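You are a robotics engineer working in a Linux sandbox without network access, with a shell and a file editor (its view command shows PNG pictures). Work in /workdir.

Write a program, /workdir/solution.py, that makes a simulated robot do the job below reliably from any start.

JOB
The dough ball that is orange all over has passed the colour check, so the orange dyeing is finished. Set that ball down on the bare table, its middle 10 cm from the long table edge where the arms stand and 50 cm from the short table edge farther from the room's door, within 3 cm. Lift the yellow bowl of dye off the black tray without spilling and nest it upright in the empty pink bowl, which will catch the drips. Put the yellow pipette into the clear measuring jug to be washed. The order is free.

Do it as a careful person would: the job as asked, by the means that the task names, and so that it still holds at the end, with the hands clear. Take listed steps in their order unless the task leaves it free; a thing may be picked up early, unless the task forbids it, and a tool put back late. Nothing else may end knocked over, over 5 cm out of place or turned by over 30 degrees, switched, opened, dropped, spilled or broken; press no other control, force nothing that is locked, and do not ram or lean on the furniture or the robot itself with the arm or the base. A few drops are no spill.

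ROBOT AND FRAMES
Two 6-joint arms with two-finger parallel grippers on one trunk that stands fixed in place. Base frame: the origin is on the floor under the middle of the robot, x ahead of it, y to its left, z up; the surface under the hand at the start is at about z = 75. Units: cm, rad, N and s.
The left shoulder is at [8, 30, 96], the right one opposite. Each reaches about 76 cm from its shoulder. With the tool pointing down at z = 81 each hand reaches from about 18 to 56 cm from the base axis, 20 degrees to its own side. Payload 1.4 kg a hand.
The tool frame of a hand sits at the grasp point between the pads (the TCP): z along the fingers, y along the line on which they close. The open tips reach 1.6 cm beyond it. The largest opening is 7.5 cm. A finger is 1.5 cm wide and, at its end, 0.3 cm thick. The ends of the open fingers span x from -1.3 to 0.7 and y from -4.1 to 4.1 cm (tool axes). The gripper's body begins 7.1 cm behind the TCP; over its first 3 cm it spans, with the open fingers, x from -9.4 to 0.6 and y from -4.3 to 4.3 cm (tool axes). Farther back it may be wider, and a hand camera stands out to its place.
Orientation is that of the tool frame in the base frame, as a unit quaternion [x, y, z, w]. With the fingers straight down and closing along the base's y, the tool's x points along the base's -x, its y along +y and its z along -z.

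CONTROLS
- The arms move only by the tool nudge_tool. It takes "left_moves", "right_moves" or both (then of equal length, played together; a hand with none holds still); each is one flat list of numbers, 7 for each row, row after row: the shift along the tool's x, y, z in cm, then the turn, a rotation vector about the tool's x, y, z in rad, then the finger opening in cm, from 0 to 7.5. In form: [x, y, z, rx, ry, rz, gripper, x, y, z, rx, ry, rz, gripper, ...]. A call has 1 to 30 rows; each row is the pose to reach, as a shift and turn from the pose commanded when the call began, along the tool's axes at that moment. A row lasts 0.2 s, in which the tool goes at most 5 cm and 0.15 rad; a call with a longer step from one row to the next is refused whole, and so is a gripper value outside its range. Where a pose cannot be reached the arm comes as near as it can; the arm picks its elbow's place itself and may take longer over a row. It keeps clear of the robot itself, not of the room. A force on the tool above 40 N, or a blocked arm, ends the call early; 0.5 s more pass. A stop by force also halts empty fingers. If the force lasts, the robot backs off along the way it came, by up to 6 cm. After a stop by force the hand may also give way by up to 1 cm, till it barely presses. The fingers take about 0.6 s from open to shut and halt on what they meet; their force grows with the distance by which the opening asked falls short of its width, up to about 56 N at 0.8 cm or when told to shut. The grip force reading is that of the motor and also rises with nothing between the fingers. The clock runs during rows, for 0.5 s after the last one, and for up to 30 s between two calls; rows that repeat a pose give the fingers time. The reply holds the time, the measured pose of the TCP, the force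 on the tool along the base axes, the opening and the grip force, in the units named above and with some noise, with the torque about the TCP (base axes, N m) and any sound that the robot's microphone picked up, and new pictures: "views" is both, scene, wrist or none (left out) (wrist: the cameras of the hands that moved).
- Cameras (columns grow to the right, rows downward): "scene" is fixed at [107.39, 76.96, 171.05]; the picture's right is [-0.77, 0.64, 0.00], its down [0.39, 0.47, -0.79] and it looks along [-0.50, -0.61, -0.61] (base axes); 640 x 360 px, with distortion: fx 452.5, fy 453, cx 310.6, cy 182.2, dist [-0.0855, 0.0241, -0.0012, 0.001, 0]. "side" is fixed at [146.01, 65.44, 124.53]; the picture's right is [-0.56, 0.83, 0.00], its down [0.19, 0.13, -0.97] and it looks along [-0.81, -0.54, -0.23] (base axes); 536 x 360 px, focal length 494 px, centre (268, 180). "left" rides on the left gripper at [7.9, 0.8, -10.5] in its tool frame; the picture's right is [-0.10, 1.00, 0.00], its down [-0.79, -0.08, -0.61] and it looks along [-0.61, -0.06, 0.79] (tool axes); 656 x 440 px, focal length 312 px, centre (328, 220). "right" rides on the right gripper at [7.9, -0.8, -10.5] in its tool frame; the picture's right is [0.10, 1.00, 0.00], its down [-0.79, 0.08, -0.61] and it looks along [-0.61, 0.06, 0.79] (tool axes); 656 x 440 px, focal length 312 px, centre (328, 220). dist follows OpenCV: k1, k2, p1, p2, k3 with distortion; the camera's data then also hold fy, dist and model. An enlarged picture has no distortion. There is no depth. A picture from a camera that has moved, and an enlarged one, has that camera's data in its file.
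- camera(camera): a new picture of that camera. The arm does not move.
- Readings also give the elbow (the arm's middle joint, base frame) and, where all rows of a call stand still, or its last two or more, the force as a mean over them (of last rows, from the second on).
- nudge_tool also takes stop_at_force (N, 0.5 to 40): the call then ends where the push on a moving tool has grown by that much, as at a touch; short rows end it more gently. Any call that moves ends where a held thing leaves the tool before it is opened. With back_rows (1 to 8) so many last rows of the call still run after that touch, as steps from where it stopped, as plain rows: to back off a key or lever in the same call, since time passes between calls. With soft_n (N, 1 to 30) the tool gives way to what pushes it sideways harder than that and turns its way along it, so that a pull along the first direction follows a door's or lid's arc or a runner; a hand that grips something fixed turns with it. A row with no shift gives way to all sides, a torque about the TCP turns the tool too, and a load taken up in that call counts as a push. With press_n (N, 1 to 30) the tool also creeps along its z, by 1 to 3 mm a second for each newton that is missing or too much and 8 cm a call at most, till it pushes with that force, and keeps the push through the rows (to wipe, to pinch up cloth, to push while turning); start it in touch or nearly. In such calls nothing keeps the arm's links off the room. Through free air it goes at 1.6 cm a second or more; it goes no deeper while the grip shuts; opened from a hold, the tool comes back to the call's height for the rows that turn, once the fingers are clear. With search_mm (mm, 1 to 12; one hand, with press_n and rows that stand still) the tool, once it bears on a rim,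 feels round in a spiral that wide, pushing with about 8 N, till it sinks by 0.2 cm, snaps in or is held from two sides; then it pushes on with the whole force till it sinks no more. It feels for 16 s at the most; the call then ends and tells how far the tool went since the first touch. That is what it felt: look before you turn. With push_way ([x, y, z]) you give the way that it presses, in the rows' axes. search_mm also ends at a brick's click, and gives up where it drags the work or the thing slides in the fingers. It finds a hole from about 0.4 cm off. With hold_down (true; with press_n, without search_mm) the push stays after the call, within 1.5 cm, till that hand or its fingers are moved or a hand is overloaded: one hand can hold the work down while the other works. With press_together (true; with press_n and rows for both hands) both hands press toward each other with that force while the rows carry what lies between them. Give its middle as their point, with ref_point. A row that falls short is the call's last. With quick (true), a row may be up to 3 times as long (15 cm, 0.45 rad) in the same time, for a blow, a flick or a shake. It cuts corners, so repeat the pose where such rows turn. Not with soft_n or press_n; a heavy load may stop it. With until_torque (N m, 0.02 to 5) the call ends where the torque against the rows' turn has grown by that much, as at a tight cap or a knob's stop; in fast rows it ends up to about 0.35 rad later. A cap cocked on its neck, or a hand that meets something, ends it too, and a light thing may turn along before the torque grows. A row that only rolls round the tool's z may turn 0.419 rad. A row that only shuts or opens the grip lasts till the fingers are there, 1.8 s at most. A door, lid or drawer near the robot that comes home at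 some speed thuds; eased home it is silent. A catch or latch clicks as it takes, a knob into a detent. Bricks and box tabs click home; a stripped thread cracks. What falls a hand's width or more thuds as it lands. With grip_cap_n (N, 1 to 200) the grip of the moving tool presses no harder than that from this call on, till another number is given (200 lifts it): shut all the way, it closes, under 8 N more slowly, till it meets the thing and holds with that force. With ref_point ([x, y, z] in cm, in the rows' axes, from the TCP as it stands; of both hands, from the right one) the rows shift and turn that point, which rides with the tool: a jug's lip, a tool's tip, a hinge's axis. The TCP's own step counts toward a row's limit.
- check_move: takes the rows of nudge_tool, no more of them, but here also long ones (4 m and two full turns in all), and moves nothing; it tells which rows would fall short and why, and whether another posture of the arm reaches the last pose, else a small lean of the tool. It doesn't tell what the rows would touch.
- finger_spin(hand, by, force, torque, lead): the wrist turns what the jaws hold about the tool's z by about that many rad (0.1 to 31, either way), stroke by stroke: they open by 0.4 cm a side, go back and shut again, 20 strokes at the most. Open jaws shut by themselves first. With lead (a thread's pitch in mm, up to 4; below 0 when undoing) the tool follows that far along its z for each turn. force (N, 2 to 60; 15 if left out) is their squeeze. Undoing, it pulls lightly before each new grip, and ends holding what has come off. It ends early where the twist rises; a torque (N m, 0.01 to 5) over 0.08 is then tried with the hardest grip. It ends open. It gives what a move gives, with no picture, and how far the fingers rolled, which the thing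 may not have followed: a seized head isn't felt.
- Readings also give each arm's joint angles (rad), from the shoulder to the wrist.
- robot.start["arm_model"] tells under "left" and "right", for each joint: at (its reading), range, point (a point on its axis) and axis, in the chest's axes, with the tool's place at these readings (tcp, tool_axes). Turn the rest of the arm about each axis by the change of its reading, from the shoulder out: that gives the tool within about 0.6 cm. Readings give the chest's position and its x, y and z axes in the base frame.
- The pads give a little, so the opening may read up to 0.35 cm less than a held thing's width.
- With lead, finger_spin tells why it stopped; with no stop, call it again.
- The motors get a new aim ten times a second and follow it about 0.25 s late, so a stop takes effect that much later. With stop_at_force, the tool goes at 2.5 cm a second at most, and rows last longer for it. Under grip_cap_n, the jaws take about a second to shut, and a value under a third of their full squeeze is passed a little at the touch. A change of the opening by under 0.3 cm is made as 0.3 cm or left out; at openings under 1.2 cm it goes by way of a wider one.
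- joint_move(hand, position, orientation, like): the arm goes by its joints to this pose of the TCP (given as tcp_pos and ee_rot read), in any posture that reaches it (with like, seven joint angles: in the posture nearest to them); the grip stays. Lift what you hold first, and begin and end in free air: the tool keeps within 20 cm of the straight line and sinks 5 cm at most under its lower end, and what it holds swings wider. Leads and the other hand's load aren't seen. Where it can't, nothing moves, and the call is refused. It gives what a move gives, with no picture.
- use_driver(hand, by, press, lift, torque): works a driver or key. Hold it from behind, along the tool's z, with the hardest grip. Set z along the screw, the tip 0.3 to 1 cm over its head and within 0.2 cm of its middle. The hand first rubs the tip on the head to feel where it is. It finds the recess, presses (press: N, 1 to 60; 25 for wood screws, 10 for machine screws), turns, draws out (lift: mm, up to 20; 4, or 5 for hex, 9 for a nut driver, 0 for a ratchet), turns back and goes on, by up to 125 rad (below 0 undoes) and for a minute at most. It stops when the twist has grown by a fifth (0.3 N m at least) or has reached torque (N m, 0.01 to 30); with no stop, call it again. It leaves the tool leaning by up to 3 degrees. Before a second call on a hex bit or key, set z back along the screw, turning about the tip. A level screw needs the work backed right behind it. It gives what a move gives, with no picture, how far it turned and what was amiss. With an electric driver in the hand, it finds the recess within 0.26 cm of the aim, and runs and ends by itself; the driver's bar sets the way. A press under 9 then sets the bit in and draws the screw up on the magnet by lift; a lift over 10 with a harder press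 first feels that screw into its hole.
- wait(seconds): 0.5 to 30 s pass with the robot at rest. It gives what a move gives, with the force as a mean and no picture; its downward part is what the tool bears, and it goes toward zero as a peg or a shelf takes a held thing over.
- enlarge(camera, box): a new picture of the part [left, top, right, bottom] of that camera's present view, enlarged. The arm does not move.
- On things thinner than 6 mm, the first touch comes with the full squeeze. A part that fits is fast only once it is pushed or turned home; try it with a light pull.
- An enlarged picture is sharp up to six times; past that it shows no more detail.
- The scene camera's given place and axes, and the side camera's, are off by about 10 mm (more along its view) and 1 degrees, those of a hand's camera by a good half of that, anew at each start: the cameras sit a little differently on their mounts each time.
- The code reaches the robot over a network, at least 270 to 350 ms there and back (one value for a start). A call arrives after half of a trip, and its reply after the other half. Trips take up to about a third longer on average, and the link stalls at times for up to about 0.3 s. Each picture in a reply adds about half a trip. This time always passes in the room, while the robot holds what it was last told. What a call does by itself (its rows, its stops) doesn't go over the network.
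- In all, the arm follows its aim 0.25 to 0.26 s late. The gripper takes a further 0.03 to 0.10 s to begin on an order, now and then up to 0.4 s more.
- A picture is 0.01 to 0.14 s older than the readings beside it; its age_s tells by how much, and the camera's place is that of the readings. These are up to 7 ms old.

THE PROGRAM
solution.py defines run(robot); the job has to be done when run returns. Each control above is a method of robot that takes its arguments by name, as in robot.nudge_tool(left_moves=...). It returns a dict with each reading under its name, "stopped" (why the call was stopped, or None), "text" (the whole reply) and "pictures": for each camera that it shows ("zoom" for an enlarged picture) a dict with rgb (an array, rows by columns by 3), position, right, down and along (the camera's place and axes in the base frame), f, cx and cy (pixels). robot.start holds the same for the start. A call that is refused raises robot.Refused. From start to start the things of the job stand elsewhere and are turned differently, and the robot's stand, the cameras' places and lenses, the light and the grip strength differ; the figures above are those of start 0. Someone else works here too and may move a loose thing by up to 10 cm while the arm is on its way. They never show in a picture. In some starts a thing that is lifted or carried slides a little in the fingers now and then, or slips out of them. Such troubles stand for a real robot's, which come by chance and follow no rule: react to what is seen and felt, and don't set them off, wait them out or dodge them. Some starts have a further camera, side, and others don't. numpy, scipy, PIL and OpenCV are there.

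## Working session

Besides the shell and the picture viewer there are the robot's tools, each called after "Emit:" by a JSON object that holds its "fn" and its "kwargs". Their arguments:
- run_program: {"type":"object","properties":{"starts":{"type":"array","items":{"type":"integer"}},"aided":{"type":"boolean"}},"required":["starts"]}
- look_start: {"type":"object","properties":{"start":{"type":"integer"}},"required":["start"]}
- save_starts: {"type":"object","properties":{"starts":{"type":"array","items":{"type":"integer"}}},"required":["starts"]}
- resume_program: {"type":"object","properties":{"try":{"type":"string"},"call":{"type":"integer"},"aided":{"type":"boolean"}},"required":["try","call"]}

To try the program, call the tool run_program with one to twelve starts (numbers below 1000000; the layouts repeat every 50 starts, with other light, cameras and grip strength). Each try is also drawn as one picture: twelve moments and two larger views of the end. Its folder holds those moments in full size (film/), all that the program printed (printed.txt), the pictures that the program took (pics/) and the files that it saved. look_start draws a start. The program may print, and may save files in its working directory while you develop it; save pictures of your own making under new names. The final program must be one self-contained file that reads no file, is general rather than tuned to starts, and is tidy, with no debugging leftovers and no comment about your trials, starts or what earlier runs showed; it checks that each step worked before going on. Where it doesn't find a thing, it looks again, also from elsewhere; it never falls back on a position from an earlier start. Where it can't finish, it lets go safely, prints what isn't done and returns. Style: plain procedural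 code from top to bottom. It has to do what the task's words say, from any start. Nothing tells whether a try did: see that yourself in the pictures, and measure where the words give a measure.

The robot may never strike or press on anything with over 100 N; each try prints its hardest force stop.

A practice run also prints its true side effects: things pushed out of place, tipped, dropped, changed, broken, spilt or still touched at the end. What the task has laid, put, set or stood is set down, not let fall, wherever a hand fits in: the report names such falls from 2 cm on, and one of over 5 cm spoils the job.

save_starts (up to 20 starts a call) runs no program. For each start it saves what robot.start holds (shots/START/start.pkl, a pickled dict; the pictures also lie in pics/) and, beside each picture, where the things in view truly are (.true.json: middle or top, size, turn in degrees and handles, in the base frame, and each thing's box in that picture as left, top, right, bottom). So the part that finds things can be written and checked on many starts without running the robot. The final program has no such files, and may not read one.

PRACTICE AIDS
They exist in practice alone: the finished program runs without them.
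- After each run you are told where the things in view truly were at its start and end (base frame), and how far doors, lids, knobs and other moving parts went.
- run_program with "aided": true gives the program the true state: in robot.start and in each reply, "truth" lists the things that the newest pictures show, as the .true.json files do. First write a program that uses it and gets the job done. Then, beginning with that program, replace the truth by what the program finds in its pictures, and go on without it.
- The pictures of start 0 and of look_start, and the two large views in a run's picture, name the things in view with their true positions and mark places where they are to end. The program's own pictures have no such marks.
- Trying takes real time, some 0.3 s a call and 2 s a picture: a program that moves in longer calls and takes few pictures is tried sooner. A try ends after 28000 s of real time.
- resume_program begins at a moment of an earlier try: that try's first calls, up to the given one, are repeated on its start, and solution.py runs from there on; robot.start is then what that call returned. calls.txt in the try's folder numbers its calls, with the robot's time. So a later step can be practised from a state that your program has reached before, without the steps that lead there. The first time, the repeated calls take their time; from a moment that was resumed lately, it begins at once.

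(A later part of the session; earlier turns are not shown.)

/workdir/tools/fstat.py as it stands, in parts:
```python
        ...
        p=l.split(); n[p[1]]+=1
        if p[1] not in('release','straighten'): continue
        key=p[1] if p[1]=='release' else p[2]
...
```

Emit:
{"fn": "run_program", "kwargs": {"starts": [450,453,459,483], "aided": true}}

```text
start 450: the program ran to its end; ended at 318 s after 114 calls; force stops 0; side effects: pink bowl was pushed out of place; picture: runs/067_start450/film.png
truly, at the start (base frame, cm): all-orange dough ball middle [63.0, 20.0, 77.7], turned 90.0 degrees; craft table middle [102.0, 20.0, 37.5], turned 90.0 degrees; plastic bowl middle [66.0, 9.0, 78.0], turned 90.0 degrees; plastic bowl middle [46.2, 30.7, 77.7], turned 88.0 degrees; yellow pipette middle [45.0, 7.3, 75.5], turned -90.0 degrees; measuring jug middle [65.5, -20.0, 82.2], turned 0.0 degrees; scrap of dried leaf middle [50.8, 18.2, 75.2], turned 90.0 degrees; dark dried chickpea middle [51.3, 9.8, 75.3], turned 90.0 degrees; dark dried chickpea middle [50.1, 7.9, 75.4], turned 90.0 degrees; steel mixing bowl middle [57.0, -54.0, 80.2], turned 90.0 degrees; yellow pipette bulb middle [45.4, 1.9, 75.7], slid to -0.0 (shut 0.0, open 0.6); orange-dotted dough ball middle [70.5, 22.0, 77.4], turned 90.0 degrees; dark dried chickpea middle [59.4, -4.1, 75.4], turned 90.0 degrees; lid middle [47.5, 67.0, 86.1], turned 98.0 degrees; orange-flecked dough ball middle [72.5, 13.2, 77.4], turned 90.0 degrees; dye bottle middle [47.5, 67.0, 80.8], turned 98.0 degrees
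truly, at the end (base frame, cm): all-orange dough ball middle [63.0, 20.0, 77.7], turned 90.0 degrees; craft table middle [102.0, 20.0, 37.5], turned 90.0 degrees; plastic bowl middle [46.5, 29.1, 79.3], turned 42.0 degrees; plastic bowl middle [46.5, 29.1, 77.7], turned 42.0 degrees; measuring jug middle [65.5, -20.0, 82.2], turned 0.0 degrees; scrap of dried leaf middle [50.8, 18.2, 75.2], turned 90.0 degrees; orange-dotted dough ball middle [70.5, 22.0, 77.4], turned 90.0 degrees; lid middle [47.5, 67.0, 86.1], turned 98.0 degrees; dye bottle middle [47.5, 67.0, 80.8], turned 98.0 degrees; steel mixing bowl middle [57.0, -54.0, 80.2], turned 90.0 degrees; split dough ball middle [77.1, 28.1, 77.4], turned 90.0 degrees; orange-flecked dough ball middle [72.5, 13.2, 77.4], turned 90.0 degrees; lid middle [48.7, 73.8, 86.1], turned 80.0 degrees; blue-patched dough ball middle [77.2, 14.9, 77.5], turned 90.0 degrees; dye bottle middle [48.7, 73.8, 80.8], turned 80.0 degrees; red-stained pipette middle [85.7, 40.1, 80.1], turned 154.0 degrees
truly, parts that move: yellow pipette bulb slides from 0 (shut) to 6 (open) mm: -0 at the start, -0 to -0 on the way, -0 at the end; kitchen scale tare button slides from 0 (shut) to 2 (open) mm: -0 at the start, -0 to -0 on the way, -0 at the end; red-stained pipette bulb slides from 0 (shut) to 6 (open) mm: -0 at the start, -0 to -0 on the way, -0 at the end

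start 453: the program ran to its end; ended at 181 s after 66 calls; force stops 0; side effects: none; picture: runs/067_start453/film.png
truly, at the start (base frame, cm): all-orange dough ball middle [63.0, 20.0, 77.7], turned 90.0 degrees; craft table middle [102.0, 20.0, 37.5], turned 90.0 degrees; plastic bowl middle [66.0, 9.0, 78.0], turned 90.0 degrees; plastic bowl middle [46.1, 34.8, 77.7], turned 89.0 degrees; yellow pipette middle [42.1, -6.1, 75.5], turned 84.0 degrees; measuring jug middle [65.5, -20.0, 82.2], turned 0.0 degrees; scrap of dried leaf middle [50.8, 18.2, 75.2], turned 90.0 degrees; dark dried chickpea middle [51.3, 9.8, 75.3], turned 90.0 degrees; dark dried chickpea middle [50.1, 7.9, 75.4], turned 90.0 degrees; steel mixing bowl middle [57.0, -54.0, 80.2], turned 90.0 degrees; orange-dotted dough ball middle [70.5, 22.0, 77.4], turned 90.0 degrees; dark dried chickpea middle [59.4, -4.1, 75.4], turned 90.0 degrees; orange-flecked dough ball middle [72.5, 13.2, 77.4], turned 90.0 degrees; dye bottle middle [47.5, 67.0, 80.8], turned 98.0 degrees; split dough ball middle [77.1, 28.1, 77.4], turned 90.0 degrees; kitchen scale middle [77.0, -34.5, 75.9], turned 94.0 degrees
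truly, at the end (base frame, cm): all-orange dough ball middle [63.0, 20.0, 77.7], turned 90.0 degrees; craft table middle [102.0, 20.0, 37.5], turned 90.0 degrees; plastic bowl middle [45.7, 34.3, 79.3], turned 94.0 degrees; plastic bowl middle [45.7, 34.3, 77.7], turned 94.0 degrees; yellow pipette middle [42.1, -6.1, 75.5], turned 84.0 degrees; measuring jug middle [65.5, -20.0, 82.2], turned 0.0 degrees; scrap of dried leaf middle [50.8, 18.2, 75.2], turned 90.0 degrees; lid middle [47.5, 67.0, 86.1], turned 98.0 degrees; dye bottle middle [47.5, 67.0, 80.8], turned 98.0 degrees; orange-dotted dough ball middle [70.5, 22.0, 77.4], turned 90.0 degrees; steel mixing bowl middle [57.0, -54.0, 80.2], turned 90.0 degrees; lid middle [48.7, 73.8, 86.1], turned 80.0 degrees; split dough ball middle [77.1, 28.1, 77.4], turned 90.0 degrees; dye bottle middle [48.7, 73.8, 80.8], turned 80.0 degrees; orange-flecked dough ball middle [72.5, 13.2, 77.4], turned 90.0 degrees; plastic bowl middle [63.5, 70.0, 77.7], turned 90.0 degrees
truly, parts that move: yellow pipette bulb slides from 0 (shut) to 6 (open) mm: -0 at the start, -0 to -0 on the way, -0 at the end; kitchen scale tare button slides from 0 (shut) to 2 (open) mm: -0 at the start, -0 to -0 on the way, -0 at the end

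start 459: the program ran to its end; ended at 230 s after 83 calls; force stops 0; side effects: none; picture: runs/067_start459/film.png
truly, at the start (base frame, cm): all-orange dough ball middle [63.0, 20.0, 77.7], turned 90.0 degrees; craft table middle [102.0, 20.0, 37.5], turned 90.0 degrees; plastic bowl middle [66.0, 9.0, 78.0], turned 90.0 degrees; plastic bowl middle [45.3, 35.2, 77.7], turned -166.0 degrees; yellow pipette middle [46.7, -9.3, 75.5], turned -68.0 degrees; measuring jug middle [65.5, -20.0, 82.2], turned 0.0 degrees; scrap of dried leaf middle [50.8, 18.2, 75.2], turned 90.0 degrees; yellow pipette bulb middle [49.1, -14.2, 75.7], slid to -0.0 (shut 0.0, open 0.6); dark dried chickpea middle [51.3, 9.8, 75.3], turned 90.0 degrees; dark dried chickpea middle [50.1, 7.9, 75.4], turned 90.0 degrees; steel mixing bowl middle [57.0, -54.0, 80.2], turned 90.0 degrees; orange-dotted dough ball middle [70.5, 22.0, 77.4], turned 90.0 degrees; dark dried chickpea middle [59.4, -4.1, 75.4], turned 90.0 degrees; lid middle [47.5, 67.0, 86.1], turned 98.0 degrees; orange-flecked dough ball middle [72.5, 13.2, 77.4], turned 90.0 degrees; dye bottle middle [47.5, 67.0, 80.8], turned 98.0 degrees
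truly, at the end (base frame, cm): all-orange dough ball middle [63.0, 20.0, 77.7], turned 90.0 degrees; craft table middle [102.0, 20.0, 37.5], turned 90.0 degrees; plastic bowl middle [45.3, 34.1, 79.3], turned 69.0 degrees; plastic bowl middle [45.3, 34.1, 77.7], turned 169.0 degrees; yellow pipette middle [46.7, -9.3, 75.5], turned -68.0 degrees; measuring jug middle [65.5, -20.0, 82.2], turned 0.0 degrees; scrap of dried leaf middle [50.8, 18.2, 75.2], turned 90.0 degrees; lid middle [47.5, 67.0, 86.1], turned 98.0 degrees; dye bottle middle [47.5, 67.0, 80.8], turned 98.0 degrees; orange-dotted dough ball middle [70.5, 22.0, 77.4], turned 90.0 degrees; steel mixing bowl middle [57.0, -54.0, 80.2], turned 90.0 degrees; lid middle [48.7, 73.8, 86.1], turned 80.0 degrees; dye bottle middle [48.7, 73.8, 80.8], turned 80.0 degrees; yellow pipette bulb middle [49.1, -14.2, 75.7], slid to -0.0 (shut 0.0, open 0.6); split dough ball middle [77.1, 28.1, 77.4], turned 90.0 degrees; plastic bowl middle [63.5, 70.0, 77.7], turned 90.0 degrees
truly, parts that move: yellow pipette bulb slides from 0 (shut) to 6 (open) mm: -0 at the start, -0 to -0 on the way, -0 at the end; kitchen scale tare button slides from 0 (shut) to 2 (open) mm: -0 at the start, -0 to -0 on the way, -0 at the end

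start 483: the program ran to its end; ended at 195 s after 69 calls; force stops 0; side effects: none; picture: runs/067_start483/film.png
truly, at the start (base frame, cm): all-orange dough ball middle [63.0, 20.0, 77.7], turned 90.0 degrees; craft table middle [102.0, 20.0, 37.5], turned 90.0 degrees; plastic bowl middle [66.0, 9.0, 78.0], turned 90.0 degrees; plastic bowl middle [45.7, 28.2, 77.7], turned -68.0 degrees; yellow pipette middle [46.0, -8.1, 75.5], turned 110.0 degrees; measuring jug middle [65.5, -20.0, 82.2], turned 0.0 degrees; scrap of dried leaf middle [50.8, 18.2, 75.2], turned 90.0 degrees; dark dried chickpea middle [51.3, 9.8, 75.3], turned 90.0 degrees; dark dried chickpea middle [50.1, 7.9, 75.4], turned 90.0 degrees; yellow pipette bulb middle [43.8, -3.1, 75.7], slid to -0.0 (shut 0.0, open 0.6); steel mixing bowl middle [57.0, -54.0, 80.2], turned 90.0 degrees; orange-dotted dough ball middle [70.5, 22.0, 77.4], turned 90.0 degrees; dark dried chickpea middle [59.4, -4.1, 75.4], turned 90.0 degrees; lid middle [47.5, 67.0, 86.1], turned 98.0 degrees; dye bottle middle [47.5, 67.0, 80.8], turned 98.0 degrees; orange-flecked dough ball middle [72.5, 13.2, 77.4], turned 90.0 degrees
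truly, at the end (base frame, cm): all-orange dough ball middle [63.0, 20.0, 77.7], turned 90.0 degrees; craft table middle [102.0, 20.0, 37.5], turned 90.0 degrees; plastic bowl middle [44.8, 27.6, 79.3], turned 81.0 degrees; plastic bowl middle [44.8, 27.6, 77.7], turned -79.0 degrees; yellow pipette middle [46.0, -8.1, 75.5], turned 110.0 degrees; measuring jug middle [65.5, -20.0, 82.2], turned 0.0 degrees; scrap of dried leaf middle [50.8, 18.2, 75.2], turned 90.0 degrees; orange-dotted dough ball middle [70.5, 22.0, 77.4], turned 90.0 degrees; steel mixing bowl middle [57.0, -54.0, 80.2], turned 90.0 degrees; lid middle [47.5, 67.0, 86.1], turned 98.0 degrees; orange-flecked dough ball middle [72.5, 13.2, 77.4], turned 90.0 degrees; split dough ball middle [77.1, 28.1, 77.4], turned 90.0 degrees; dye bottle middle [47.5, 67.0, 80.8], turned 98.0 degrees; blue-patched dough ball middle [77.2, 14.9, 77.5], turned 90.0 degrees; dark dried chickpea middle [59.4, -4.1, 75.4], turned 90.0 degrees; lid middle [48.7, 73.8, 86.1], turned 80.0 degrees
truly, parts that move: yellow pipette bulb slides from 0 (shut) to 6 (open) mm: -0 at the start, -0 to -0 on the way, -0 at the end
```

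```bash
cd /workdir; grep -h TRIAL runs/067_*/log.txt | cut -c7-260 | sed -E 's/ out[-+0-9.]+//g; s/straighten/S/; s/release/R/; s/ pt0//g; s/ yaw[-+]0//g; s/ sh0.0//g'
```

```text
S c.25/15 55 z80.5 t13 loose: z80.5 t13 g0.80 | slid: z80.5 t13 g0.80 | tight: z80.5 t14 sh0.4 pt4 g0.36 | low: z79.5 t2 sh0.3 g0.36 | open: z79.3 t0 sh0.3 y
R  69 z80.4 t19 loose: z79.3 t0 sh1.3 g0.69 | slid: z79.4 t1 sh1.2 yaw-5 pt1 g0.69 | tight: z79.3 t0 sh1.3 yaw-9 g0.00
R  83 z80.4 t19 loose: z79.3 t0 sh1.5 yaw-5 g0.53 | slid: z79.3 t0 sh1.4 yaw-10 g0.53 | tight: z79.4 t1 sh1.5 yaw-14 pt1 g0.00
R  97 z80.4 t19 loose: z79.3 t0 sh1.2 g0.69 | slid: z79.3 t0 sh1.2 yaw-5 g0.69 | tight: z79.3 t0 sh1.3 yaw-7 g0.00
R  111 z80.3 t18 loose: z79.3 t0 sh1.3 yaw+1 g0.69 | slid: z79.3 t0 sh1.3 yaw+1 g0.69 | tight: z79.3 t0 sh1.7 yaw+9 g0.48
abort
fin
S c.25/4 54 z80.6 t14 loose: z79.3 t0 sh0.6 yaw+2 g0.73 | slid: z79.3 t0 sh0.6 yaw+3 g0.73 | tight: z79.3 t0 sh0.6 yaw+3 g0.00 | open: z79.3 t0 sh0.6 yaw+3 g2.99
R  63 z80.2 t18 
abort
fin
S c.25/4 56 z80.5 t13 loose: z80.0 t5 sh0.5 yaw+1 g0.81 | slid: z79.5 t0 sh0.6 yaw+1 g0.81 | tight: z79.5 t0 sh0.6 yaw+1 g0.00 | open: z79.5 t0 sh0.6 yaw+1 g3.00
R  69 z80.5 t17 loose: z79.3 t0 sh1.0 yaw-4 g0.61 | slid: z79.3 t0 sh0.9 yaw-13 g0.60 | tight: z79.3 t0 sh1.3 yaw-15 g0.00
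R  80 z80.1 t15 
abort
fin
S c.25/15 55 z80.6 t14 loose: z80.6 t14 g0.81 | slid: z80.6 t14 g0.81 | tight: z80.6 t15 sh0.2 yaw-8 pt1 g0.40 | low: z79.7 t4 sh0.2 yaw-8 g0.40 | open: z79.3 t0 sh0.2 y
R  66 z80.2 t19 
abort
fin
```

```bash
cd /workdir && ls && ls src tools exps old && cat tools/build.sh && wc -l src/*
```

```text
__pycache__
exps
old
out
pics
runs
shots
solution.py
src
start0
tools
exps:
a.py
b.py
c.py
c1.py
cage.py
cage2.py
chunk.py
f1.py
fast.py
inject.py
multi.py
rest.py
seat.py
v0.py
v1.py
vA.py
vB.py
vC.py

old:
10_kin.py
aided.py
final_057.py
kin0.py
src_016
src_cartesian
v032
v046
v048
v050

src:
00_head.py
10_kin.py
20_move.py
30_truth.py
30a.py
30b.py
40_plan.py
45_look.py
50_job.py
90_dev.py

tools:
ba.py
bowl.py
build.sh
build_aided.sh
cage.sh
dev.py
dips.py
ends.py
exp.sh
exp1.py
falls.py
fast.sh
fric.py
fstat.py
inlog.py
kin.py
lib.py
mont.py
moves.py
multi.sh
pic.py
plans.py
plans2.py
resume.py
rp.py
seq.py
settles.py
show.sh
slide.py
slides.py
sub.py
summ.py
t_bowlplan.py
t_cal.py
t_col.py
t_err.py
t_find.py
t_match.py
t_model.py
t_near.py
t_reg.py
t_round.py
t_tilt.py
touch.py
truepose.py
#!/bin/sh
cd /workdir/src
PARTS="00_head.py 10_kin.py 20_move.py 30a.py 30b.py 40_plan.py 45_look.py 50_job.py"
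[ "$1" = dev ] && PARTS="$PARTS 90_dev.py"
python3 - $PARTS <<'PY'
import sys
open('/workdir/solution.py','w').write('\n\n\n'.join(open(f).read().strip('\n') for f in sys.argv[1:])+'\n')
PY
python3 -m py_compile ../solution.py && wc -l ../solution.py
   98 src/00_head.py
  111 src/10_kin.py
  192 src/20_move.py
   39 src/30_truth.py
  226 src/30a.py
  254 src/30b.py
  217 src/40_plan.py
  103 src/45_look.py
  371 src/50_job.py
   91 src/90_dev.py
 1702 total
```

```bash
cd /workdir && cat src/50_job.py
```

```text
# ---------------------------------------------------------------- taking and setting down

GRIP_FORCE = {"ball": 4.5, "pipette": 10.0, "yellow": 200.0}
RELEASE_OPENING = {"ball": WIDE, "pipette": 2.4, "yellow": BOWL_OPENING}
EASING_SHUT = (2.6, 2.2, 1.8, 1.4, 1.0)
LIGHT_GRIP = 4.0
BOWL_MARGIN = 3.0
MOST_DIP, MOST_LEAN, RISE_PER_DIP, PIVOT_HEIGHT = 18, 5.5, 0.09, 3.8


def close_in(w, name, plan):
    """Come down on a thing, looking twice more; the grasp as last seen, or None if things have been moved."""
    arm, tcp, frame = plan.arm, plan.tcp, plan.frame
    make_way(w, arm)
    for step, distance in enumerate([FAR_LOOK, NEAR_LOOK[name], FAR_LOOK]):
        arm.opening = plan.opening if step else WIDE
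        travel(arm, tcp + distance * way_back(frame), frame, obstacles(w), 6.0 if step else 14.0)
        shows, thing = see(w, arm, name), w.things[name]
        turned = wrapped(thing.heading - plan.thing.heading)
        tcp, frame = thing.middle + turn(UP, turned) @ (plan.tcp - plan.thing.middle), turn(UP, turned) @ plan.frame
        if (not shows and distance == FAR_LOOK or apart(thing.middle, plan.thing.middle) > 2.5 or abs(turned) > 12
                or room(arm, tcp[None], frame[None], plan.opening, obstacles(w, name, "pink"))[0] < 0.1):
            break
        if shows and step:
            return tcp, frame
    arm.failed.append((plan.tcp, plan.frame))
    rise(arm, 5.0)
    return None


def grip(w, name, arm, tcp, frame):
    """Shut the fingers on a thing, on the full bowl in small steps, or back off if they miss it; tell which."""
    for opening in EASING_SHUT if name == "yellow" else ():
        set_fingers(arm, opening, 1, grip_cap_n=LIGHT_GRIP)
    set_fingers(arm, 0.0, 8, grip_cap_n=GRIP_FORCE[name])
    if not GRIP_WIDTH[name][0] < finger_gap(arm) < GRIP_WIDTH[name][1]:
        arm.failed.append((tcp, frame))
        back_off(arm, name)
        return False
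    arm.held = in_hand(name, w.things.pop(name), tcp, frame, tool_pose(arm))
    return True


def in_hand(name, thing, tcp, frame, put_back):
    """A held thing, in tool axes, with the pose at which it would stand in its old place again."""
    return SimpleNamespace(name=name, middle=(thing.middle - tcp) @ frame, axis=level(thing.heading) @ frame,
                           up=thing.up @ frame, outline=(outline_of(name, thing) - tcp) @ frame, put_back=put_back)


def back_off(arm, name):
    """Open the fingers and draw them clear of a thing."""
    set_fingers(arm, RELEASE_OPENING[name], 5)
    tcp, frame = tool_pose(arm)
    move(arm, tcp + 3.0 * way_back(frame), frame, 3.0)
    rise(arm, 5.0)


def note_let_go(w, arm):
    """The hand no longer holds its thing, which should now lie right below it."""
    (tcp, frame), held, arm.held = tool_pose(arm), arm.held, None
    w.things[held.name] = new_thing(at_height(tcp + frame @ held.middle, RESTING_HEIGHT[held.name]),
                                    bearing(frame @ held.axis))


def set_down(w, arm, tcp, frame, speed=7.0):
    """Carry the held thing to where it touches down with the tool at this pose, and let go of it."""
    name = arm.held.name
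    travel(arm, tcp + 3.0 * UP, frame, obstacles(w), speed)
    settle(arm, tcp + 1.2 * UP, frame, 4.0)
    move(arm, tcp - 0.4 * UP, frame, 2.0, touching=True)
    relax(arm)
    note_let_go(w, arm)
    back_off(arm, name)


def free_hands(w):
    """Put back whatever is still held, and lift the hands clear."""
    for arm in w.arms:
        if arm.held and not holds(arm):
            w.bowl_dropped |= arm.held.name == "yellow"
            note_let_go(w, arm)
        if arm.held:
            make_way(w, arm)
            set_down(w, arm, *arm.held.put_back, 5.0)
        elif tool_pose(arm)[0][2] < TABLE_Z + 18:
            arm.sag = np.zeros(6)
            set_fingers(arm, min(finger_gap(arm) + 2.0, WIDE))
            rise(arm, HOVER)


# ---------------------------------------------------------------- the pipette

def take_pipette(w, plan):
    grasp = close_in(w, "pipette", plan)
    if grasp is None:
        return False
    arm, (tcp, frame) = plan.arm, grasp
    settle(arm, tcp + 1.2 * UP, frame)
    move(arm, tcp - 0.6 * UP, frame, 2.0, touching=True)
    relax(arm)
    if not grip(w, "pipette", arm, tcp, frame):
        return False
    rise(arm, 4.0)
    return True


def stand_in_jug(w, arm):
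    """Lower the held pipette into the jug, once a second look has shown that the jug is still there."""
    end, jug = arm.held.middle + PIPETTE_LENGTH / 2 * arm.held.axis, None
    for _ in range(3):
        make_way(w, arm)
        face(w, arm, w.things["jug"].middle, NEAR)
        if not see(w, arm, "jug") and not watch(w, arm, "jug"):
            break
        seen_twice = jug and apart(w.things["jug"].middle, jug.middle) < 1.0
        jug, way = w.things["jug"], plan_insertion(w, arm, end, arm.held.axis)
        if way is None:
            break
        travel(arm, *way.above, obstacles(w), 10.0)
        settle(arm, *way.above)
        if not seen_twice and watch(w, arm, "jug") and apart(w.things["jug"].middle, jug.middle) > 1.5:
            continue
        w.things["jug"] = jug
        move(arm, *way.inside, 5.0, touching=True)
        arm.held = None
        set_fingers(arm, RELEASE_OPENING["pipette"], 5)
        move(arm, *way.above, 6.0)
        return
    free_hands(w)
    look_for(w, "jug")


def handle_pipette(w):
    """Stand the pipette in the jug, or first lay it where the arm nearer to the jug can take it the right way."""
    if not ("jug" in w.things or look_for(w, "jug")) or not look_for(w, "pipette"):
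        return w.things.pop("pipette", None) is not None
    washer = by_nearness(w, w.things["jug"].middle)[0]
    plan = plan_washing(w, washer)
    if plan:
        if take_pipette(w, plan):
            stand_in_jug(w, washer)
        return True
    plan = plan_relaying(w, washer)
    if plan and take_pipette(w, plan):
        frame = turn(UP, plan.turn) @ plan.frame
        set_down(w, plan.arm, plan.place - frame @ plan.arm.held.middle, frame, 9.0)
    return plan is not None


def pipette_done(w):
    """Whether the pipette shows in the jug from two sides, or from one and nowhere else."""
    if "pipette" in w.things or "jug" not in w.things:
        return False
    sides = []
    for arm in by_nearness(w, w.things["jug"].middle)[::-1]:
        make_way(w, arm)
        face(w, arm, w.things["jug"].middle, NEAR)
        view = look(arm)
        see(w, arm, "jug", view)
        sides.append(in_jug(view, w.things["jug"]))
    return all(sides) or any(sides) and not look_for(w, "pipette")


# ---------------------------------------------------------------- the ball

def handle_ball(w):
    """Set the ball down at its place, or first where the other arm can reach it."""
    plan = "ball" in w.things and plan_ball(w)
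    grasp = plan and close_in(w, "ball", plan)
    if grasp:
        arm, frame = plan.arm, turn(UP, plan.turn) @ plan.frame
        settle(arm, *grasp, 4.0)
        w.ball_set_down = False
        if grip(w, "ball", arm, *tool_pose(arm)):
            rise(arm, 3.0, 4.0)
            set_down(w, arm, plan.place - frame @ arm.held.middle, frame)
            w.ball_set_down = True
    return bool(plan)


def ball_done(w):
    return look_for(w, "ball") and w.ball_set_down and apart(w.things["ball"].middle, w.target) < 1.3


# ---------------------------------------------------------------- the bowl

def lift_bowl(arm):
    """Take up the full bowl's weight, which bends the arm down and in, and lift it straight up."""
    tcp, frame = tool_pose(arm)
    outward = level(heading_to(arm.hand, tcp))
    arm.sag += np.concatenate([0.7 * outward + 1.2 * UP, np.radians(2.2) * np.cross(outward, UP)])
    move(arm, tcp + 3.0 * UP, frame, 3.0)


def look_at_held_bowl(arm):
    """Note how the bowl hangs in the fingers, and give the view."""
    view, held = look(arm), arm.held
    bowl = track(view, "yellow", view.hidden, view.tcp + view.frame @ held.middle, (0.6, 0.8, 6.0))
    if bowl and bowl.cover > 0.4:
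        slide = (bowl.middle - view.tcp) @ view.frame - held.middle
        tcp, frame = held.put_back
        arm.held = in_hand("yellow", bowl, view.tcp, view.frame, (tcp - frame @ slide, frame))
    return view


def fingertips(arm):
    return hand_outline(arm.hand, finger_gap(arm))[:6]


def pinch_depth(arm):
    """How far the fingers reach below the held bowl's rim."""
    return BOWL_HEIGHT - dot(fingertips(arm) - arm.held.middle, arm.held.up).min()


def over_pink(w, arm, frame, height):
    """The pose at which the held bowl's foot is this high over the middle of the pink bowl."""
    return at_height(w.things["pink"].middle, height) - frame @ arm.held.middle, frame


def let_bowl_in(w, arm, upright):
    """Dip the bowl's far side till it rests in the pink one with the fingers clear of that, and let go."""
    for dip in range(MOST_DIP + 1):
        tcp, frame = over_pink(w, arm, dipped(upright, dip), NESTED_RISE + RISE_PER_DIP * dip)
        tcp -= PIVOT_HEIGHT * (frame @ arm.held.up) * FLAT
        if (tcp + fingertips(arm) @ frame.T)[:, 2].min() > TABLE_Z + BOWL_HEIGHT + 0.3:
            break
    move(arm, tcp, frame, 2.0, touching=True)
    unloading = -0.6 * arm.sag
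    frame = Rotation.from_rotvec(unloading[3:]).as_matrix() @ frame
    move(arm, tcp - 0.3 * UP + unloading[:3], frame, 1.5, touching=True)
    arm.held, arm.sag = None, np.zeros(6)
    w.things["yellow"] = new_thing(at_height(w.things["pink"].middle, NESTED_RISE))
    set_fingers(arm, 0.0, 4, grip_cap_n=LIGHT_GRIP)
    back_off(arm, "yellow")


def nest_bowl(w, arm):
    """Line the held bowl up over the pink one by sight, and lower it in."""
    for _ in range(5):
        frame = plan_nesting(w, arm)
        if frame is None:
            break
        above = over_pink(w, arm, frame, BOWL_HEIGHT + BOWL_MARGIN)
        travel(arm, *above, obstacles(w), 6.0, BOWL_MARGIN)
        settle(arm, *above, 3.0)
        if not see(w, arm, "pink", look_at_held_bowl(arm)) and not watch(w, arm, "pink"):
            break
        (tcp, axes), frame = tool_pose(arm), levelled(arm)
        if apart(tcp, over_pink(w, arm, frame, 0.0)[0]) > 0.7 or angle_between(axes, frame) > 4:
            continue
        entered = over_pink(w, arm, frame, BOWL_HEIGHT - 1.2)
        move(arm, *entered, 3.0, touching=True)
        if tool_pose(arm)[0][2] > entered[0][2] + 0.8:
            rise(arm, 3.0, 3.0)
            continue
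        let_bowl_in(w, arm, frame)
        return
    free_hands(w)


def leans(bowl):
    return bowl.up[2] < np.cos(np.radians(MOST_LEAN))


def note_nested(w, bowl):
    w.things.update(yellow=bowl, pink=new_thing(at_height(bowl.middle + PIVOT_HEIGHT * bowl.up, 0.0)))


def bowl_in_pink(w):
    """Whether the yellow bowl stands or leans at the pink one's place, raised on it, with pink showing below."""
    yellow, pink = w.things.get("yellow"), w.things.get("pink")
    if not (yellow and pink) or apart(yellow.middle, pink.middle) > BOWL_RIM:
        return False
    for arm in by_nearness(w, pink.middle):
        make_way(w, arm)
        face(w, arm, yellow.middle, NEAR)
        view = look(arm)
        bowl = track(view, "yellow", view.hidden, at_height(yellow.middle, NESTED_RISE), (2.0, 0.7, 10.0))
        if bowl and in_pink(view, bowl):
            note_nested(w, bowl)
            return True
    return False


def straighten_bowl(w):
    """Press the high side of the leaning bowl's rim gently down with the fingertips."""
    plan = best_of(plan_straightening(w, arm) for arm in w.arms)
    if plan:
        arm = plan.arm
        make_way(w, arm)
        arm.opening = 0.0
        travel(arm, plan.raised + 4.0 * UP, plan.frame, obstacles(w), 8.0)
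        settle(arm, plan.raised + 1.0 * UP, plan.frame, 3.0)
        move(arm, plan.seated, plan.frame, 1.2, touching=True)
        rise(arm, HOVER)
    return plan is not None


def handle_bowl(w):
    if bowl_in_pink(w):
        return not leans(w.things["yellow"]) or straighten_bowl(w)
    plan = look_for(w, "pink") and look_for(w, "yellow") and plan_bowl(w)
    grasp = plan and close_in(w, "yellow", plan)
    if grasp:
        arm, (tcp, frame) = plan.arm, grasp
        settle(arm, tcp, frame, 3.0)
        if np.linalg.norm(tool_pose(arm)[0] - tcp) > 0.5:
            back_off(arm, "yellow")
        elif grip(w, "yellow", arm, tcp, dipped(frame, np.degrees(np.arcsin(abs(frame[2, 1]))) - BOWL_SLOPE)):
            lift_bowl(arm)
            look_at_held_bowl(arm)
            if pinch_depth(arm) > SAFE_PINCH:
                nest_bowl(w, arm)
            else:
                free_hands(w)
    return bool(plan)


def bowl_done(w):
    return bowl_in_pink(w) and not leans(w.things["yellow"])


# ---------------------------------------------------------------- the job

STEPS = [("the pipette is not in the jug", handle_pipette, pipette_done),
         ("the orange ball is not at its place", handle_ball, ball_done),
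         ("the yellow bowl is not nested in the pink one", handle_bowl, bowl_done)]
ATTEMPTS = 6


def guarded(w, action, after_stop):
    """What the action tells; if a move is cut short, get the hands free and tell after_stop."""
    for retry in range(4):
        try:
            if not retry:
                return action(w)
            free_hands(w)
            break
        except (Stopped, w.robot.Refused) as reason:
            print("A move was cut short:", reason)
    return after_stop


def carry_out(w, handle, done):
    """Repeat a step until a look shows that it is done, or there is no way left to do it."""
    for _ in range(ATTEMPTS):
        if guarded(w, done, False):
            return True
        if not guarded(w, handle, True):
            break
    return guarded(w, done, False)


def park_both(w):
    for arm in w.arms:
        park(arm, obstacles(w))


def run(robot):
    w = SimpleNamespace(robot=robot, arms=[new_arm(robot, hand) for hand in SIDE], things={},
                        table=None, clutter=None, ball_set_down=False, bowl_dropped=False)
    if not any(guarded(w, survey, False) for _ in range(2)):
        print("Nothing is done: the table's edges were not found.")
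        return
    for _, handle, done in STEPS:
        carry_out(w, handle, done)
    left_over = [words for words, handle, done in STEPS if not carry_out(w, handle, done)]
    guarded(w, park_both, None)
    print("Not done: " + "; ".join(left_over) + "." if left_over else "All three steps are done.")
    if w.bowl_dropped:
        print("The yellow bowl slipped out of the fingers on the way, so dye may be spilled.")
```

```bash
cd /workdir && cat exps/cage2.py; cat tools/cage.sh; cat tools/multi.sh
```

```text
import random
def truth_pair():
    out = {}
    for t in SPY.last.get('truth', []):
        if t['name'] == 'plastic bowl' and t['centre'][1] < 55: out['Y' if t['size'][0] > 11.75 else 'P'] = (np.array(t['centre'], float), t['yaw'], t.get('tilt', 0))
    return out
_note = Spy.note
def note(s, r):
    s.last = r; _note(s, r)
Spy.note = note
def mark(tag, arm):
    T, T0 = truth_pair(), SPY.T0; d = T['P'][0] - T0['P'][0]
    SPY.row.append('%s: z%.1f t%d out%+.1f sh%.1f yaw%+.0f pt%d g%.2f' % (tag, T['Y'][0][2], T['Y'][2], d @ SPY.out, np.linalg.norm(d[:2]), wrapped(T['P'][1] - T0['P'][1]), T['P'][2], finger_gap(arm)))
def begin(arm):
    SPY.T0, SPY.row = truth_pair(), []; SPY.out = unit((tool_pose(arm)[0] - SPY.T0['P'][0]) * FLAT)
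def end(kind, name):
    SPY.say('TRIAL', kind, name, SPY.n, 'z%.1f t%d' % (SPY.T0['Y'][0][2], SPY.T0['Y'][2]), ' | '.join(SPY.row))
def dip_pose(w, arm, upright, dip):
    tcp, frame = over_pink(w, arm, dipped(upright, dip), NESTED_RISE + RISE_PER_DIP * dip)
    return tcp - PIVOT_HEIGHT * (frame @ arm.held.up) * FLAT, frame
def dip_in(w, arm, upright):
    for dip in range(MOST_DIP + 1):
        tcp, frame = dip_pose(w, arm, upright, dip)
        if (tcp + fingertips(arm) @ frame.T)[:, 2].min() > TABLE_Z + BOWL_HEIGHT + 0.3:
            break
    move(arm, tcp, frame, 2.0, touching=True)
    unloading = -0.6 * arm.sag
    frame = Rotation.from_rotvec(unloading[3:]).as_matrix() @ frame
    move(arm, tcp - 0.3 * UP + unloading[:3], frame, 1.5, touching=True)
def slip(arm, depth, cage, cap):
    held = arm.held
    way = unit(held.up * [1, 0, 1]) - UP
    shift = way * (pinch_depth(arm) - depth) / dot(way, held.up)
    arm.held, arm.sag = None, np.zeros(6)
    set_fingers(arm, 0.0, 4, grip_cap_n=LIGHT_GRIP)
    set_fingers(arm, finger_gap(arm) + cage, 3); mark('loose', arm)
    tcp, frame = tool_pose(arm)
    move(arm, tcp + frame @ shift, frame, 1.5, touching=True); mark('slid', arm)
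    set_fingers(arm, 0.0, 5, grip_cap_n=cap); mark('tight', arm)
    if finger_gap(arm) < 0.15: return False
    held.middle = held.middle - (tool_pose(arm)[0] - tcp) @ frame; arm.held = held
    return True

def let_bowl_in(w, arm, upright):
    offset = w.things['pink'].middle - truth_pair()['P'][0]; home = w.things['pink'].middle + [0.7, 0, 0]; first = upright
    def renote(): w.things['pink'].middle = (truth_pair()['P'][0] + offset) * FLAT + TABLE_Z * UP
    def sane(): T = truth_pair(); return T['Y'][2] < 21 and T['P'][2] < 10 and apart(T['Y'][0], T['P'][0]) < 1.2 and apart(T['P'][0], home) < 4.5
    deep = pinch_depth(arm); H = arm.held
    def retake():
        # take the nested bowl again by its very rim, with the same tool axes
        bowl = at_height(w.things['pink'].middle, NESTED_RISE); way = unit(H.up * [1, 0, 1]) - UP
        H.middle = deep_middle - way * (deep - 1.2) / dot(way, H.up); frame = righting(first @ H.up) @ first
        set_fingers(arm, BOWL_OPENING, 3); rise(arm, 2.0)
        move(arm, bowl - frame @ H.middle + 3.0 * UP, frame, 5.0); settle(arm, bowl - frame @ H.middle, frame, 3.0)
        set_fingers(arm, 1.2, 2, grip_cap_n=LIGHT_GRIP); set_fingers(arm, 0.0, 6, grip_cap_n=LIGHT_GRIP)
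        if finger_gap(arm) > 0.15: arm.held = H
        return finger_gap(arm) > 0.15
    deep_middle = H.middle.copy()
    for k in range(TRIALS):
        dip_in(w, arm, upright)
        name = random.choice(list(VARIANTS)); begin(arm)
        ok = slip(arm, 1.1, *VARIANTS[name])
        if ok:
            move(arm, *over_pink(w, arm, levelled(arm), NESTED_RISE + 0.25), 1.2, touching=True); mark('low', arm)
        if not ok or k % 3 == 0 or k == TRIALS - 1:
            arm.held = None; set_fingers(arm, BOWL_OPENING, 3); mark('open', arm); ok = False
        end('straighten', name)
        if k == TRIALS - 1: break
        for attempt in range(4):
            if not sane(): break
            renote()
            if not ok and not retake(): continue
            set_fingers(arm, 0.0, 2, grip_cap_n=25.0)
            if apart(home, w.things['pink'].middle) > 1.0:
                tcp, frame = tool_pose(arm); move(arm, tcp + (home - w.things['pink'].middle) * FLAT, frame, 1.5, touching=True); renote()
            tcp, frame = dip_pose(w, arm, levelled(arm), 15.0)
            move(arm, tcp + 0.25 * UP, frame, 2.0, touching=True)
            begin(arm); ok = slip(arm, deep, 0.25, LIGHT_GRIP) if truth_pair()['Y'][0][2] > 80.2 else False
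            end('release', '')
            if ok and truth_pair()['Y'][0][2] > 80.1: break
            ok = False; arm.held = None
        if not ok or not sane(): SPY.say('TRIAL abort'); break
        set_fingers(arm, 0.0, 3, grip_cap_n=200.0)
        tcp, frame = tool_pose(arm); outward = level(heading_to(arm.hand, tcp))
        arm.sag += np.concatenate([0.7 * outward + 1.2 * UP, np.radians(2.2) * np.cross(outward, UP)])
        renote(); upright = turn(UP, random.uniform(-10, 10)) @ righting(first @ arm.held.up) @ first
        move(arm, *over_pink(w, arm, upright, BOWL_HEIGHT + 0.5), 4.0)
        look_at_held_bowl(arm); H = arm.held; deep, deep_middle = pinch_depth(arm), H.middle.copy(); renote(); upright = levelled(arm)
        move(arm, *over_pink(w, arm, upright, BOWL_HEIGHT - 1.2), 3.0, touching=True)
    SPY.say('TRIAL fin')
    arm.held = None
    w.things["yellow"] = new_thing(at_height(w.things["pink"].middle, NESTED_RISE))
    back_off(arm, "yellow")
def _run(robot):
    w = SimpleNamespace(robot=robot, arms=[new_arm(robot, hand) for hand in SIDE], things={}, table=None, clutter=None, ball_set_down=False, bowl_dropped=False)
    survey(w)
    try: handle_bowl(w)
    except (Stopped, KeyError) as e: print('stopped', e); SPY.say('TRIAL stopped')
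#!/bin/sh
/workdir/tools/build.sh dev >/dev/null; cat /workdir/exps/cage2.py /workdir/exps/$1.py >> /workdir/solution.py; python3 -m py_compile /workdir/solution.py
#!/bin/sh
/workdir/tools/build.sh dev >/dev/null; cat /workdir/exps/multi.py /workdir/exps/v$1.py >> /workdir/solution.py; python3 -m py_compile /workdir/solution.py
```

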